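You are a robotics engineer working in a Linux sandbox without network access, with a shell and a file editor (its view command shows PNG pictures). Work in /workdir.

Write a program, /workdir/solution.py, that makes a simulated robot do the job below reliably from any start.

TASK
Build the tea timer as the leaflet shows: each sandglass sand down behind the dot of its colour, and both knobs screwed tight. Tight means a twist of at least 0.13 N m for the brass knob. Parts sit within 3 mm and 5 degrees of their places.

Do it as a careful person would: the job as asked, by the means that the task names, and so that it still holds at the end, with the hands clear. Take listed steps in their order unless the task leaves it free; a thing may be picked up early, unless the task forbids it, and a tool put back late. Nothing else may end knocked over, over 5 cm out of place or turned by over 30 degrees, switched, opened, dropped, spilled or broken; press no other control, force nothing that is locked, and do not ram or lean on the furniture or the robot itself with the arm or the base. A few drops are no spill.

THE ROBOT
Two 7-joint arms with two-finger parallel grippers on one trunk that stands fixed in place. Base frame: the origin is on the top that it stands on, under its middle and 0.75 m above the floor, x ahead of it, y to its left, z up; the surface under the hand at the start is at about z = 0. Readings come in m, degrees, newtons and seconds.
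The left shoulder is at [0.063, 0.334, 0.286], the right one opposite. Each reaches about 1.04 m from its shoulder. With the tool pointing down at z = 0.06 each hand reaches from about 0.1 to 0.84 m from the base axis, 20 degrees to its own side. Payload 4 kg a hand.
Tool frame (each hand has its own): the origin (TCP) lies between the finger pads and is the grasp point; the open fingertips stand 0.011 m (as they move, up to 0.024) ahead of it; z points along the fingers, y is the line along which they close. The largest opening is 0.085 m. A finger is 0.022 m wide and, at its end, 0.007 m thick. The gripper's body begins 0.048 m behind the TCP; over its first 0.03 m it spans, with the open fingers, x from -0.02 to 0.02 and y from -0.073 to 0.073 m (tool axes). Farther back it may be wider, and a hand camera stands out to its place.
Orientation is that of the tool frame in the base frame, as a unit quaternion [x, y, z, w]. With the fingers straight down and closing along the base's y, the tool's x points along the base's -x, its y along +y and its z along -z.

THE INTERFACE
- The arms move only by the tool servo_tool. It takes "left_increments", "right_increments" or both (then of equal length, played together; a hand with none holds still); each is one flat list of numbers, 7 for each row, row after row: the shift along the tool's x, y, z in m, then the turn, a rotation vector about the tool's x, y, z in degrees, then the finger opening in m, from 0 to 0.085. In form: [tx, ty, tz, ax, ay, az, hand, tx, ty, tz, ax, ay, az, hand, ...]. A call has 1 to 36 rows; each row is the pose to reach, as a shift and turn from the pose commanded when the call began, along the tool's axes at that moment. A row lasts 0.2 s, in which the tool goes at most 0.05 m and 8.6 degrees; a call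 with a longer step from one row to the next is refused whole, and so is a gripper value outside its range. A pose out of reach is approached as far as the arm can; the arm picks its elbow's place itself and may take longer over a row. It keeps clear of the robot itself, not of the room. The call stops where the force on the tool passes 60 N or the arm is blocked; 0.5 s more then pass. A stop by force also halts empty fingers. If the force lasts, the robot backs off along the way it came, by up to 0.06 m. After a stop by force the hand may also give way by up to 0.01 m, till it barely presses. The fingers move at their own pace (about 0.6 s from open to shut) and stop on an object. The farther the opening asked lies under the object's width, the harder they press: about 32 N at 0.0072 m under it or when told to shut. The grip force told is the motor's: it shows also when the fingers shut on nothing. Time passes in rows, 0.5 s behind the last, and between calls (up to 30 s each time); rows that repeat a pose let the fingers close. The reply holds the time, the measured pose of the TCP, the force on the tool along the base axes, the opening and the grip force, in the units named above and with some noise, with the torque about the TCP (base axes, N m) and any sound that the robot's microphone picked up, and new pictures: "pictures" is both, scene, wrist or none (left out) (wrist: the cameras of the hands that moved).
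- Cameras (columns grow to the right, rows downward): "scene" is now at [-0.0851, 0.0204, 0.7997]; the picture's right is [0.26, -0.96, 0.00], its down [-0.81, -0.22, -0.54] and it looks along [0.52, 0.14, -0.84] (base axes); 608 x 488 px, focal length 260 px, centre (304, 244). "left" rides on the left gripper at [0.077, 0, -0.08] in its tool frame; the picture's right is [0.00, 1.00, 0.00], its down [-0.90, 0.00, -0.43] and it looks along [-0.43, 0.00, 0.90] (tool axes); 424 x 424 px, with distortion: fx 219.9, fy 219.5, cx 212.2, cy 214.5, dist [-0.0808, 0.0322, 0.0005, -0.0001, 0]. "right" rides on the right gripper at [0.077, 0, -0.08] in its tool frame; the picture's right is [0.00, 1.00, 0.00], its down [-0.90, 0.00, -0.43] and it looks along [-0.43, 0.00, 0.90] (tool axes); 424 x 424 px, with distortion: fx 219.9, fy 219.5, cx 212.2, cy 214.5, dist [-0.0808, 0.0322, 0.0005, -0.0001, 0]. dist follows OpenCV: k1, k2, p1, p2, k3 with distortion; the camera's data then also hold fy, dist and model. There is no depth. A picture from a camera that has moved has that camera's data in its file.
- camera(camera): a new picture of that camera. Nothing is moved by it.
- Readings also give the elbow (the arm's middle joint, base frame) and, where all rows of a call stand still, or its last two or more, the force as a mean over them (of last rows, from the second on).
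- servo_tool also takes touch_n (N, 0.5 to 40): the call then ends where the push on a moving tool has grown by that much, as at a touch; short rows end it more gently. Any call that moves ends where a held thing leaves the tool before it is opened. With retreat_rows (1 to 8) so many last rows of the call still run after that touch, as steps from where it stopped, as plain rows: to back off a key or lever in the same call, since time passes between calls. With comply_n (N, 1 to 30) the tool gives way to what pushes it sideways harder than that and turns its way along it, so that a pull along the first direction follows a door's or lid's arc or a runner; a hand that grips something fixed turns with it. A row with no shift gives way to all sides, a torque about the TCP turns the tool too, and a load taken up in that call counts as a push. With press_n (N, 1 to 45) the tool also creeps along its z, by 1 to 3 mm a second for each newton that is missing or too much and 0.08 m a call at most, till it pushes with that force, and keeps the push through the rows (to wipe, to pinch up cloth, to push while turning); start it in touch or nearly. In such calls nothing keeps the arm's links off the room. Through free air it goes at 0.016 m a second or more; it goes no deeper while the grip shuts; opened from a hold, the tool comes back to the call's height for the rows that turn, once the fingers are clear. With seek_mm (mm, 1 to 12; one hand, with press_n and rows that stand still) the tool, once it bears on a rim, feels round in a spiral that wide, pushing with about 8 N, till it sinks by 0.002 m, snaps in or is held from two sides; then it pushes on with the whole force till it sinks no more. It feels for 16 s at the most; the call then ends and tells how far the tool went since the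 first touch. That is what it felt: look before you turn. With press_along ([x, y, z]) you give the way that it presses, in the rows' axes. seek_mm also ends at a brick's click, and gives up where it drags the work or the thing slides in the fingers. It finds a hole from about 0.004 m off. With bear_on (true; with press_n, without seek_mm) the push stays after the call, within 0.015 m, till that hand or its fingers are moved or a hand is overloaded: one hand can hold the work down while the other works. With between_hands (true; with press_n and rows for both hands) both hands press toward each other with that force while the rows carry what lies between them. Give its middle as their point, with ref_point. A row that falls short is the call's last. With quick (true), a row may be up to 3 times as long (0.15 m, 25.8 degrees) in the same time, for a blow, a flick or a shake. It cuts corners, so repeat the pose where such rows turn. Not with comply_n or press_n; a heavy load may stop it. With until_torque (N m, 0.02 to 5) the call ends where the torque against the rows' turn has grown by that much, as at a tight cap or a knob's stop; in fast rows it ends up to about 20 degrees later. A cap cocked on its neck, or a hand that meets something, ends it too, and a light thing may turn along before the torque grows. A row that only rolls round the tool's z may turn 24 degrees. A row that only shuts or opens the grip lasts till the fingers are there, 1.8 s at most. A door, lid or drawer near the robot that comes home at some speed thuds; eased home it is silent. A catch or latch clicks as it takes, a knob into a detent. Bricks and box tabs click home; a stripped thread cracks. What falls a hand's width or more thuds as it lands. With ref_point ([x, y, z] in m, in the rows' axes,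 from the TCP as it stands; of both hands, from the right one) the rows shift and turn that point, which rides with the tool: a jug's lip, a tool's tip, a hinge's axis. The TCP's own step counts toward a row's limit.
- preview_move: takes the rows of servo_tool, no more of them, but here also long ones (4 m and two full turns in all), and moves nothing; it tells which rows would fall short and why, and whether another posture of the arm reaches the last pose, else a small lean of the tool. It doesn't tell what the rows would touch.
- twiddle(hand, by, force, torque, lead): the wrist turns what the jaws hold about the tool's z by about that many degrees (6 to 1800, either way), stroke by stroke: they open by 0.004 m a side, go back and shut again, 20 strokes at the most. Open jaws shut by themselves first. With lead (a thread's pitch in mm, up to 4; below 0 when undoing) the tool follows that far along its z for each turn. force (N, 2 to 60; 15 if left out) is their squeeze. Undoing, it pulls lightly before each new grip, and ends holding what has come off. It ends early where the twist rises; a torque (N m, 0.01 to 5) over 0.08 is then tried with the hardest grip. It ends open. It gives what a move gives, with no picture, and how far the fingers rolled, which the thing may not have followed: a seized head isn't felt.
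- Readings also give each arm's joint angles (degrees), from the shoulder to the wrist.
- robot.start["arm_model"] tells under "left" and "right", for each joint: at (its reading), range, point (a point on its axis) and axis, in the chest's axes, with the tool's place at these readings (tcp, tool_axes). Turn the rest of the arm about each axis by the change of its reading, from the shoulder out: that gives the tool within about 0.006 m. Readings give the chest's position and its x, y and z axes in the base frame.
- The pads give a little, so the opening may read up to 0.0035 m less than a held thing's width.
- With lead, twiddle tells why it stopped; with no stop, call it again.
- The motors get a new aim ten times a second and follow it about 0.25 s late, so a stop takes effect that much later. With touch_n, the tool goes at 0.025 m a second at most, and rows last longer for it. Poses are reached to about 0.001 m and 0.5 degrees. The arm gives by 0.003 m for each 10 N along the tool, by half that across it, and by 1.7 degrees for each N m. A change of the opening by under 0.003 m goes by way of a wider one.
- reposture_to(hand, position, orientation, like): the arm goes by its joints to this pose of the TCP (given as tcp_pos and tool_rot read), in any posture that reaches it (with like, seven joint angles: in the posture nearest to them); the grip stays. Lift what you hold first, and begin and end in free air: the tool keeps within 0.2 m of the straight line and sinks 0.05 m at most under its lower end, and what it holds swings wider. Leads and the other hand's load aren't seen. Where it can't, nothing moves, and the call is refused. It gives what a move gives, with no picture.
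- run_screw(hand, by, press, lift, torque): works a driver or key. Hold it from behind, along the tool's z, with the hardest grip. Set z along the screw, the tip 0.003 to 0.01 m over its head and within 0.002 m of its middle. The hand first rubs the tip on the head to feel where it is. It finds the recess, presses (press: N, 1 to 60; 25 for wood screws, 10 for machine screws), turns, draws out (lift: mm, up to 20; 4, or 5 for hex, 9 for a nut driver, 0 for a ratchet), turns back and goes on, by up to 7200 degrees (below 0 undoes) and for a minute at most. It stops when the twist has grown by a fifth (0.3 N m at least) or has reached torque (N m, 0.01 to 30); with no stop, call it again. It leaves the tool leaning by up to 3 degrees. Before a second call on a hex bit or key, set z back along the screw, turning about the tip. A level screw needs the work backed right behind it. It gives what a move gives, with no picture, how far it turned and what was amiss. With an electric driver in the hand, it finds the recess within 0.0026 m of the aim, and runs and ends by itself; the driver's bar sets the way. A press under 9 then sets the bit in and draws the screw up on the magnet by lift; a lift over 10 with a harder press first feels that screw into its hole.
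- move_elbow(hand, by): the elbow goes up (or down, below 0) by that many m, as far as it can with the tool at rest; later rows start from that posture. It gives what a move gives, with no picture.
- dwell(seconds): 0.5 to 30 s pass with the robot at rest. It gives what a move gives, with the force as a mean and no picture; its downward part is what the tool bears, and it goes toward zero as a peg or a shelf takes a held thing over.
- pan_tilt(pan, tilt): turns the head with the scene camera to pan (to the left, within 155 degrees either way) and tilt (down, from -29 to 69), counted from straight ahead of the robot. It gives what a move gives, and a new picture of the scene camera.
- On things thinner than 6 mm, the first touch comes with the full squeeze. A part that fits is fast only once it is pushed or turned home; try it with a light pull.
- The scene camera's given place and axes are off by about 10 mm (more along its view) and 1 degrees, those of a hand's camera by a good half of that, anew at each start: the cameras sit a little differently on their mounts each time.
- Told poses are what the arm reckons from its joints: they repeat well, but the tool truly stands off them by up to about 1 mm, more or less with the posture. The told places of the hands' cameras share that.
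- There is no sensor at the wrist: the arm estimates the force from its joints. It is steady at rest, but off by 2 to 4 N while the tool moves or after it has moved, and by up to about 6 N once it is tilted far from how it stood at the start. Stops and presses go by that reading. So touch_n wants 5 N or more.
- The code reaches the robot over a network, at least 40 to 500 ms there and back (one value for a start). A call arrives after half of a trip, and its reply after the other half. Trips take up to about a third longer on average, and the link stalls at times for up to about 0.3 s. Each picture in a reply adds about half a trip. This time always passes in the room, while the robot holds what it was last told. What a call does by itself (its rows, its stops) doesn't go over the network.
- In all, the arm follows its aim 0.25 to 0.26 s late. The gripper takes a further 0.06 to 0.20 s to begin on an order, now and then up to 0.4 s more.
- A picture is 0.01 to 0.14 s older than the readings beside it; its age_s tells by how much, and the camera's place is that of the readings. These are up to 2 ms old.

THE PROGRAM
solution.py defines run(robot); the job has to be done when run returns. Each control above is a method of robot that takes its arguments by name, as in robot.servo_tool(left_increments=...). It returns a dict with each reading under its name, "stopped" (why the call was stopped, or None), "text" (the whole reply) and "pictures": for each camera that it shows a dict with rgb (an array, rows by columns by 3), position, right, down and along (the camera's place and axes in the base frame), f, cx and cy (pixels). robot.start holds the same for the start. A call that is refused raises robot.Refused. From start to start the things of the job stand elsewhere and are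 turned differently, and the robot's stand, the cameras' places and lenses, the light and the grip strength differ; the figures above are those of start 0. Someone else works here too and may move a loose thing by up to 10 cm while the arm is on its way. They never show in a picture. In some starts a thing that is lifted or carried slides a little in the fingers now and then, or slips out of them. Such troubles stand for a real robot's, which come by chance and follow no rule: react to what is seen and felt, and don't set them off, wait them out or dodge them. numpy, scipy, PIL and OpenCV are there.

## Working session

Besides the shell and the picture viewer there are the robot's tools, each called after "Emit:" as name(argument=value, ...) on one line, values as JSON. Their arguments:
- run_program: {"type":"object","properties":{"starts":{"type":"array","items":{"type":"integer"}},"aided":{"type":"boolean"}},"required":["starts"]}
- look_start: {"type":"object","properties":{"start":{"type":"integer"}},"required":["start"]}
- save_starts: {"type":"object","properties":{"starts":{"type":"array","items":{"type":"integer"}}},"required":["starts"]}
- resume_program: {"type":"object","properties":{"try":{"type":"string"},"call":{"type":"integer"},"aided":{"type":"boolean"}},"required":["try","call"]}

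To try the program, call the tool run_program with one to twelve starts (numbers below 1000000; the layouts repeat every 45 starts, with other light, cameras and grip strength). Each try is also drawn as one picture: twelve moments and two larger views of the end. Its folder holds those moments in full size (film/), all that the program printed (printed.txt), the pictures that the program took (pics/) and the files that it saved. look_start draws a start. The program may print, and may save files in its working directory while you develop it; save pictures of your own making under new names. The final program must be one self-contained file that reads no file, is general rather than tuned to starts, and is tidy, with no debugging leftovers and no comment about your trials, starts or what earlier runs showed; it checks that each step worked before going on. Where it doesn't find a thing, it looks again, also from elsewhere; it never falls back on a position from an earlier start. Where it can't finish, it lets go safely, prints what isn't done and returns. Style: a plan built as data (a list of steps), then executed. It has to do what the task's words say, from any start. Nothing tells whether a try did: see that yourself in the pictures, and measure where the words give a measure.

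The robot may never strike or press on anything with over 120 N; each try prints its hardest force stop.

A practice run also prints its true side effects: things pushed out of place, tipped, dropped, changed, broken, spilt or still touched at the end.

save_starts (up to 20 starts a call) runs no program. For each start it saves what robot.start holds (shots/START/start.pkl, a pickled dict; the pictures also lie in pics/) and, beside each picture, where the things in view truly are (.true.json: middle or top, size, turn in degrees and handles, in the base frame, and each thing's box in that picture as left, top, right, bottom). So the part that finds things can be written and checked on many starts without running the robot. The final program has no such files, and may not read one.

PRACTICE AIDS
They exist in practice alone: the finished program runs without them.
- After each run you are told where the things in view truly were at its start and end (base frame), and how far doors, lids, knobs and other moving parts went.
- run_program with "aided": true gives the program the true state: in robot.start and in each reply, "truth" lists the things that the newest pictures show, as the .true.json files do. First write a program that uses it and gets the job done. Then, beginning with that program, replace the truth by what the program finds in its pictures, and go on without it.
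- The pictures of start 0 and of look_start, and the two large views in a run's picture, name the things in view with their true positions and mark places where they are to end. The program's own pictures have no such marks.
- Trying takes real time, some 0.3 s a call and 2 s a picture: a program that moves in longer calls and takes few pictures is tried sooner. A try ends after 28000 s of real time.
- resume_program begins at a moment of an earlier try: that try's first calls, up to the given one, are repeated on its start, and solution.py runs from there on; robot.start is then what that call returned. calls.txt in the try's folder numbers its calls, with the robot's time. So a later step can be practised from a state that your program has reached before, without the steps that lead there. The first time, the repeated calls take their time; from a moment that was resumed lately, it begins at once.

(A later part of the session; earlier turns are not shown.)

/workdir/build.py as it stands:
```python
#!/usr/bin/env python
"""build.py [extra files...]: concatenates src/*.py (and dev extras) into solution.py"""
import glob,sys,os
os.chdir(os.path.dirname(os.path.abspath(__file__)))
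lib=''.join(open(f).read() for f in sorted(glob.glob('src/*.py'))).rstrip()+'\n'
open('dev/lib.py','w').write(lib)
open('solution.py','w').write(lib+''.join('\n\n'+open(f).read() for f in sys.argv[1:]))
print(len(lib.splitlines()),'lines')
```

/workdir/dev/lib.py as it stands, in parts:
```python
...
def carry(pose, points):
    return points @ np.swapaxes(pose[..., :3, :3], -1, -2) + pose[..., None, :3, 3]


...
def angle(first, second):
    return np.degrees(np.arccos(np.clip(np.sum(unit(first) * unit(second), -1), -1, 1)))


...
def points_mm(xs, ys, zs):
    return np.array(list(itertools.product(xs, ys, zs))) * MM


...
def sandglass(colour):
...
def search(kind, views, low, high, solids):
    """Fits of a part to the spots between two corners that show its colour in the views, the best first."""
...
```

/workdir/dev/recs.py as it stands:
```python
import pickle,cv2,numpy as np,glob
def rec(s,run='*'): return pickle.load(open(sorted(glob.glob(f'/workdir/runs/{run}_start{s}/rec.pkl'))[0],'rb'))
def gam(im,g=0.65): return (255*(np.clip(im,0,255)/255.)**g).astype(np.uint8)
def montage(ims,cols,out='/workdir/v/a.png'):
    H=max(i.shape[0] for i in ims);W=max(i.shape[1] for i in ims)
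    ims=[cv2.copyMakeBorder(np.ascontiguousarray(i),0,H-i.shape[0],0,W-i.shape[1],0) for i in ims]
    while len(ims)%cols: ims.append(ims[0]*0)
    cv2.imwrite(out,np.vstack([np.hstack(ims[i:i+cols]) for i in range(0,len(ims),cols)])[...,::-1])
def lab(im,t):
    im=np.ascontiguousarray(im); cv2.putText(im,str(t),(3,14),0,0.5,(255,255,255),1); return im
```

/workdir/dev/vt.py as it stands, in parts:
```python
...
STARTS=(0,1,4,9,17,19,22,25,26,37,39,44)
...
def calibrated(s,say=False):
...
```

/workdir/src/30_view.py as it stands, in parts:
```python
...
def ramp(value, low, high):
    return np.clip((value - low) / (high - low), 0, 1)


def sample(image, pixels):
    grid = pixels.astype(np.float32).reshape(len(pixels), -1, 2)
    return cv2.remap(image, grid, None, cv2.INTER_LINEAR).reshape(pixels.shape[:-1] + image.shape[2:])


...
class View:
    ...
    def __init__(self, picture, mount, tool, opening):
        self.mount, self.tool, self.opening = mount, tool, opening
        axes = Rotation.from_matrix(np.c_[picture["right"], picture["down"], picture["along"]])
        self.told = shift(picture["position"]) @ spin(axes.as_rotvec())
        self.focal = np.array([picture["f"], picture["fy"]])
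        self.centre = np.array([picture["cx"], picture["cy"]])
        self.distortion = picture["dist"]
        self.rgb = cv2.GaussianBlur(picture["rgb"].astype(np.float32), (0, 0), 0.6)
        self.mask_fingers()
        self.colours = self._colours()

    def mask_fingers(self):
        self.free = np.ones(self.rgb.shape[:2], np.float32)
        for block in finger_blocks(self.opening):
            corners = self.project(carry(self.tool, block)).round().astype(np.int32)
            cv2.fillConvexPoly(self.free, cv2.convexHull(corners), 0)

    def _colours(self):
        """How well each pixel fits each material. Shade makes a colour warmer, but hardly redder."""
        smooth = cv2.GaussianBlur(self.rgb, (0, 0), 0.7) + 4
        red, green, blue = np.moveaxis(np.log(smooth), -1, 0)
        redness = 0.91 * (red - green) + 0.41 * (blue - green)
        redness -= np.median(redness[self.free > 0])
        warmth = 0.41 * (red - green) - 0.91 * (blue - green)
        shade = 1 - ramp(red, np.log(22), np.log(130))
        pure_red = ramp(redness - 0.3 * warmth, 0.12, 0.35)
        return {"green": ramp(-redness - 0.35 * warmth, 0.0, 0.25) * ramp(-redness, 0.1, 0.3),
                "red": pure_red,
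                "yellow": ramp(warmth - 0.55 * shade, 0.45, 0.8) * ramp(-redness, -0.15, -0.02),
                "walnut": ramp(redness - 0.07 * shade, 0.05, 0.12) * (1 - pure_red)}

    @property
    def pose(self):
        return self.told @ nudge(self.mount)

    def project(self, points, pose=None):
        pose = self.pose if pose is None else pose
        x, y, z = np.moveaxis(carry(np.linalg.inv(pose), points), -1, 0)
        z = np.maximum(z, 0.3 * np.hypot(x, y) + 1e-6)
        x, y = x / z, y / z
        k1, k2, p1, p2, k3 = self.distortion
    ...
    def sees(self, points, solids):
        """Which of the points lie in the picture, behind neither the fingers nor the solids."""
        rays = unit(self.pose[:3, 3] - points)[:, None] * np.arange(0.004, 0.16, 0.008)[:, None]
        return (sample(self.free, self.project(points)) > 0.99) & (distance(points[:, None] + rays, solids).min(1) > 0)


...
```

View /workdir/v/a.png

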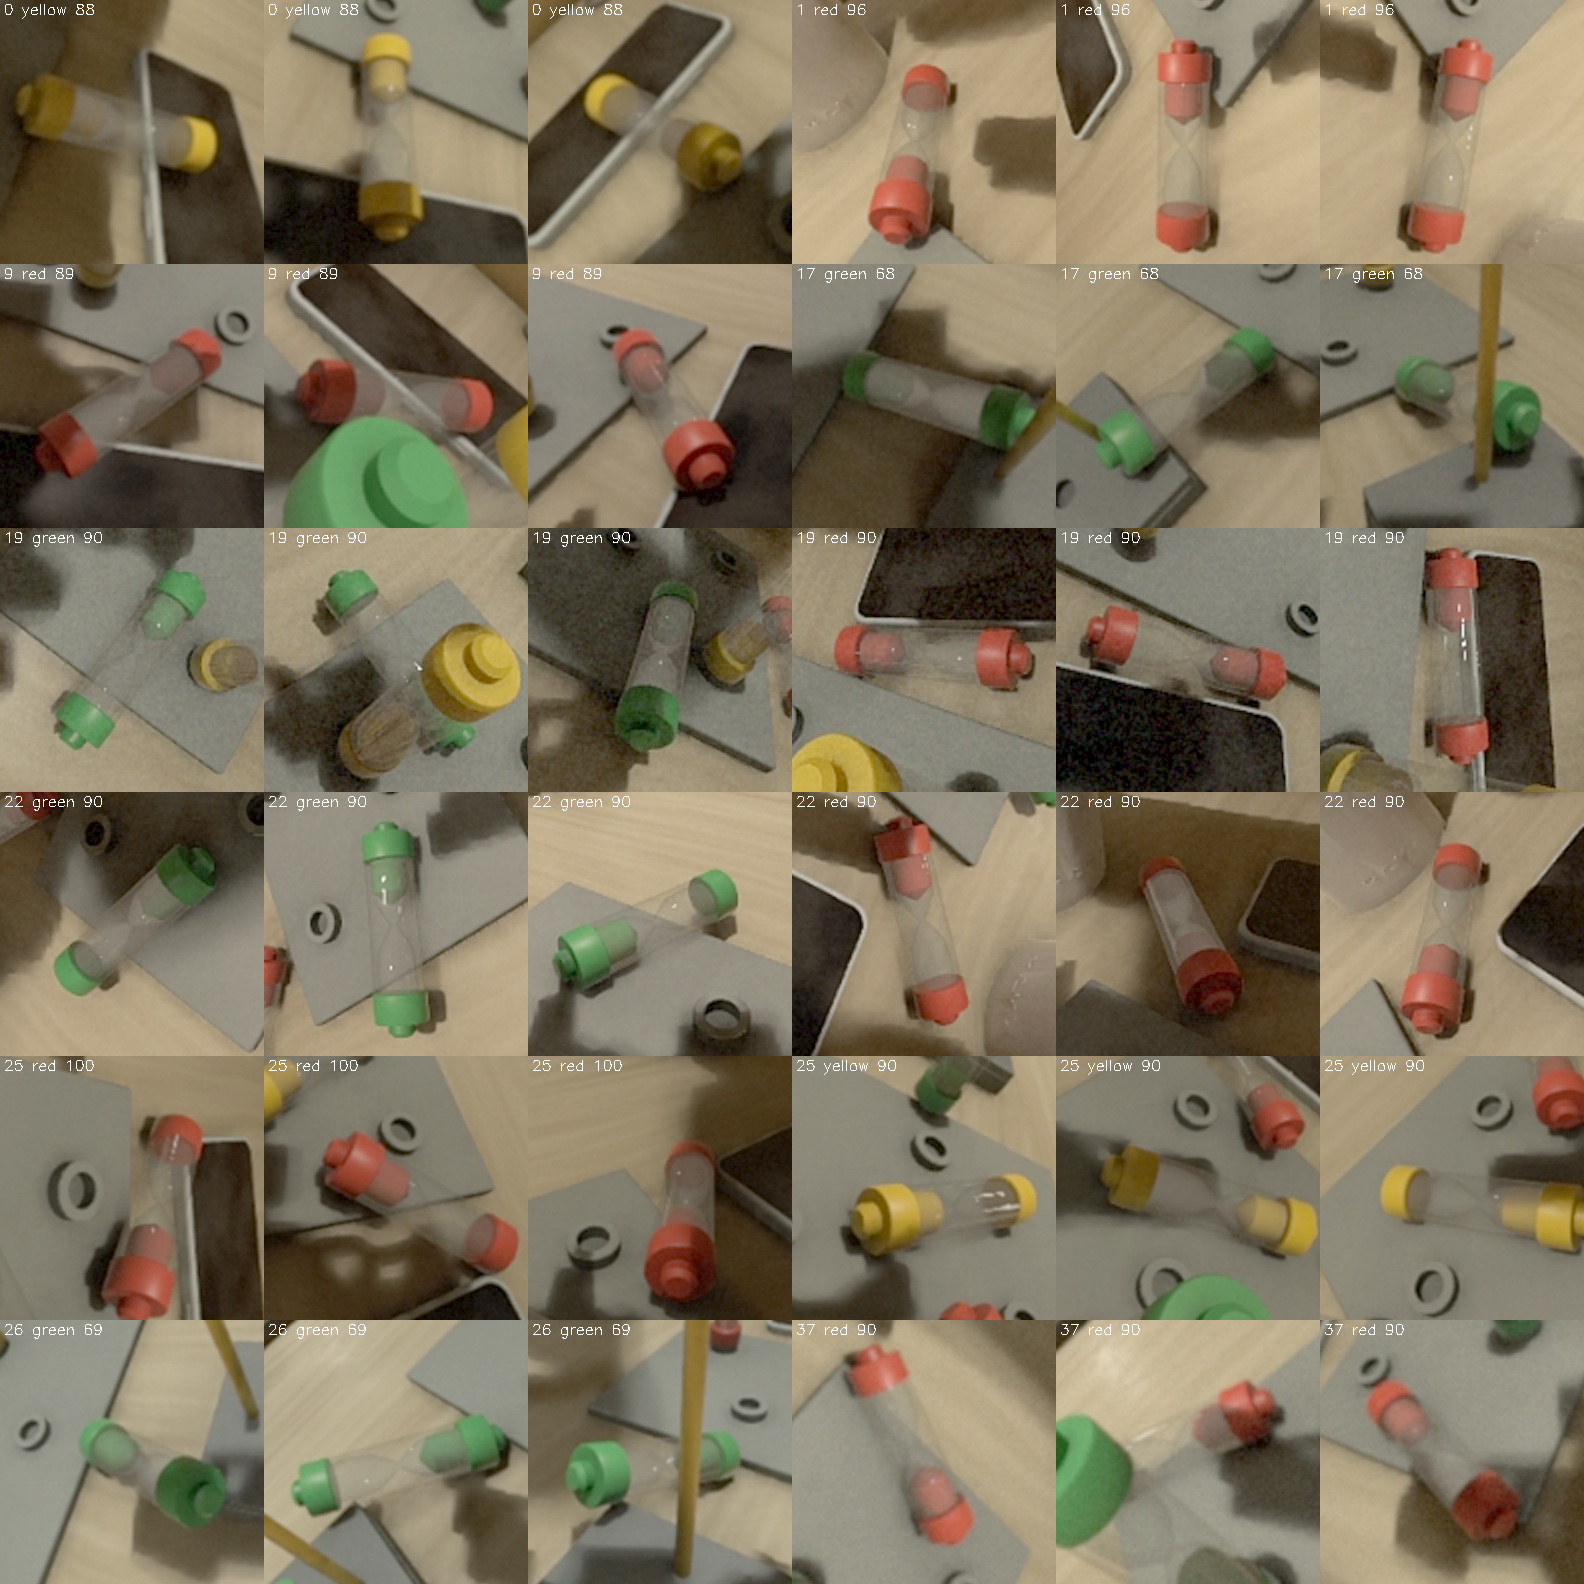

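```bash
cd /workdir && python - <<'E'
import re
p='src/30_view.py'; s=open(p).read()
old=s[s.index("        self.colours = self._colours()"):s.index("    def mask_fingers")]
s=s.replace(old,"        self.tints, self.colours = self._colours()\n\n")
old=s[s.index("    def _colours"):s.index("    @property\n    def pose")]
new='''    def _colours(self):
        """How far each pixel leans to a colour, and how well it fits that material."""
        smooth = cv2.GaussianBlur(self.rgb, (0, 0), 0.7) + 4
        red, green, blue = np.moveaxis(np.log(smooth), -1, 0)
        redness = 0.91 * (red - green) + 0.41 * (blue - green)
        redness -= np.median(redness[self.free > 0])
        warmth = 0.41 * (red - green) - 0.91 * (blue - green)
        shade = 1 - ramp(red, np.log(22), np.log(130))  # shade makes a colour warmer, but hardly redder
        tints = {"green": -redness - 0.35 * warmth, "red": redness - 0.3 * warmth,
                 "yellow": warmth - 0.55 * shade, "dark": -red}
        pure_red = ramp(tints["red"], 0.12, 0.35)
        return tints, {"green": ramp(tints["green"], 0.0, 0.25) * ramp(-redness, 0.1, 0.3),
                       "red": pure_red,
                       "yellow": ramp(tints["yellow"], 0.45, 0.8) * ramp(-redness, -0.15, -0.02),
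                       "walnut": ramp(redness - 0.07 * shade, 0.05, 0.12) * (1 - pure_red)}

'''
s=s.replace(old,new); open(p,'w').write(s)
E
python build.py; cd dev; cat > t12.py <<'E'
from vt import *
import sys,pickle
# cache of true-ish poses: fits started from the truth
KINDS={'red':sandglass('red'),'green':sandglass('green'),'yellow':sandglass('yellow')}
def sand(kind,pose,views):
    ring=points_mm((0,4,-4),(0,4,-4),(-16,-21))
    tot=w=0; out=[]
    for v in views:
        a,b=(carry(pose,ring*(1,1,k)) for k in (1,-1))
        if not v.sees(np.vstack([a,b]),[]).all(): continue
        d=np.median(sample(v.tints[kind.colour],v.project(a)))-np.median(sample(v.tints[kind.colour],v.project(b)))
        an=angle(pose[:3,2],pose[:3,3]-v.pose[:3,3]); out.append((round(float(d),2),round(min(an,180-an))))
    return out
for s in STARTS:
    L,V,feet,col=calibrated(s)
    for name in sorted({k[1][:-1] for k in V if '_' in k[1]}):
        kn=name[:-2]
        if kn not in KINDS: continue
        vs=[v for k,v in V.items() if k[1][:-1]==name]
        t=[t for v in vs for t in v.rec['truth'] if t['name']==kn+' sandglass'][0]; c=np.array(t['centre'])
        f=search(KINDS[kn],vs,np.r_[c[:2]-0.07,0],np.r_[c[:2]+0.07,0.13],[])[0]
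        ax=f.pose[:3,2]
        if t['tilt']>30 or kn=='yellow': print(s,kn,t['yaw'],t['tilt'],'axis bearing',round(np.degrees(np.arctan2(ax[1],ax[0]))),'tilt',round(angle(ax,Z)),sand(KINDS[kn],f.pose,vs))
E
python t12.py
```

```text
751 lines
0 yellow 12.0 88 axis bearing 100 tilt 87 [(0.17, 63), (0.36, 62), (0.02, 43)]
1 red -108.0 96 axis bearing -38 tilt 82 [(-0.42, 48), (-0.43, 77), (-0.43, 86)]
1 yellow -79.0 0 axis bearing 48 tilt 0 [(-0.54, 36), (0.42, 49), (-0.79, 34)]
4 yellow -89.0 0 axis bearing -55 tilt 0 [(-0.18, 37), (0.36, 52), (-0.35, 38)]
9 red -42.0 89 axis bearing -130 tilt 92 [(-0.15, 68), (-0.09, 55), (-0.2, 42)]
9 yellow -15.0 0 axis bearing -14 tilt 1 [(0.3, 49), (0.34, 48), (-0.6, 35)]
17 green 153.0 68 axis bearing 94 tilt 113 [(-0.07, 61), (-0.1, 69), (-0.43, 34)]
17 yellow -86.0 0 axis bearing 3 tilt 1 [(0.42, 50), (0.2, 49), (0.38, 50)]
19 green -98.0 90 axis bearing -8 tilt 90 [(0.38, 77), (-0.06, 86), (0.01, 44)]
19 red -84.0 90 axis bearing -174 tilt 91 [(-0.36, 61), (-0.37, 69), (-0.41, 86)]
19 yellow -95.0 0 axis bearing -29 tilt 1 [(0.33, 49), (0.45, 50), (0.13, 50)]
22 green 65.0 90 axis bearing 155 tilt 91 [(0.08, 61), (0.27, 88), (0.38, 64)]
22 red -134.0 90 axis bearing -42 tilt 88 [(-0.45, 79), (-0.18, 42), (-0.43, 55)]
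22 yellow -91.0 0 axis bearing 41 tilt 1 [(-0.81, 34), (0.19, 50), (0.33, 49)]
25 red 58.0 100 axis bearing 145 tilt 101 [(0.4, 57), (0.44, 63), (0.64, 31)]
25 yellow 122.0 90 axis bearing 32 tilt 90 [(-0.8, 44), (-0.67, 69), (-0.71, 64)]
26 green -55.0 69 axis bearing -110 tilt 68 [(-0.14, 36), (0.42, 90), (-0.27, 45)]
26 yellow -89.0 0 axis bearing -63 tilt 1 [(0.33, 47), (0.3, 49), (0.21, 48)]
37 red -31.0 90 axis bearing 59 tilt 90 [(-0.39, 75), (-0.22, 66), (-0.3, 54)]
37 yellow 152.0 90 axis bearing -118 tilt 90 [(0.13, 67), (0.71, 48), (0.3, 54)]
39 green -28.0 97 axis bearing 67 tilt 84 [(-0.11, 80), (-0.45, 89), (-0.2, 51)]
39 yellow -92.0 0 axis bearing -46 tilt 1 [(0.34, 50), (0.43, 49), (0.44, 49)]
44 yellow -2.0 82 axis bearing 52 tilt 98 [(-0.43, 89), (0.6, 33), (-0.73, 48)]
```

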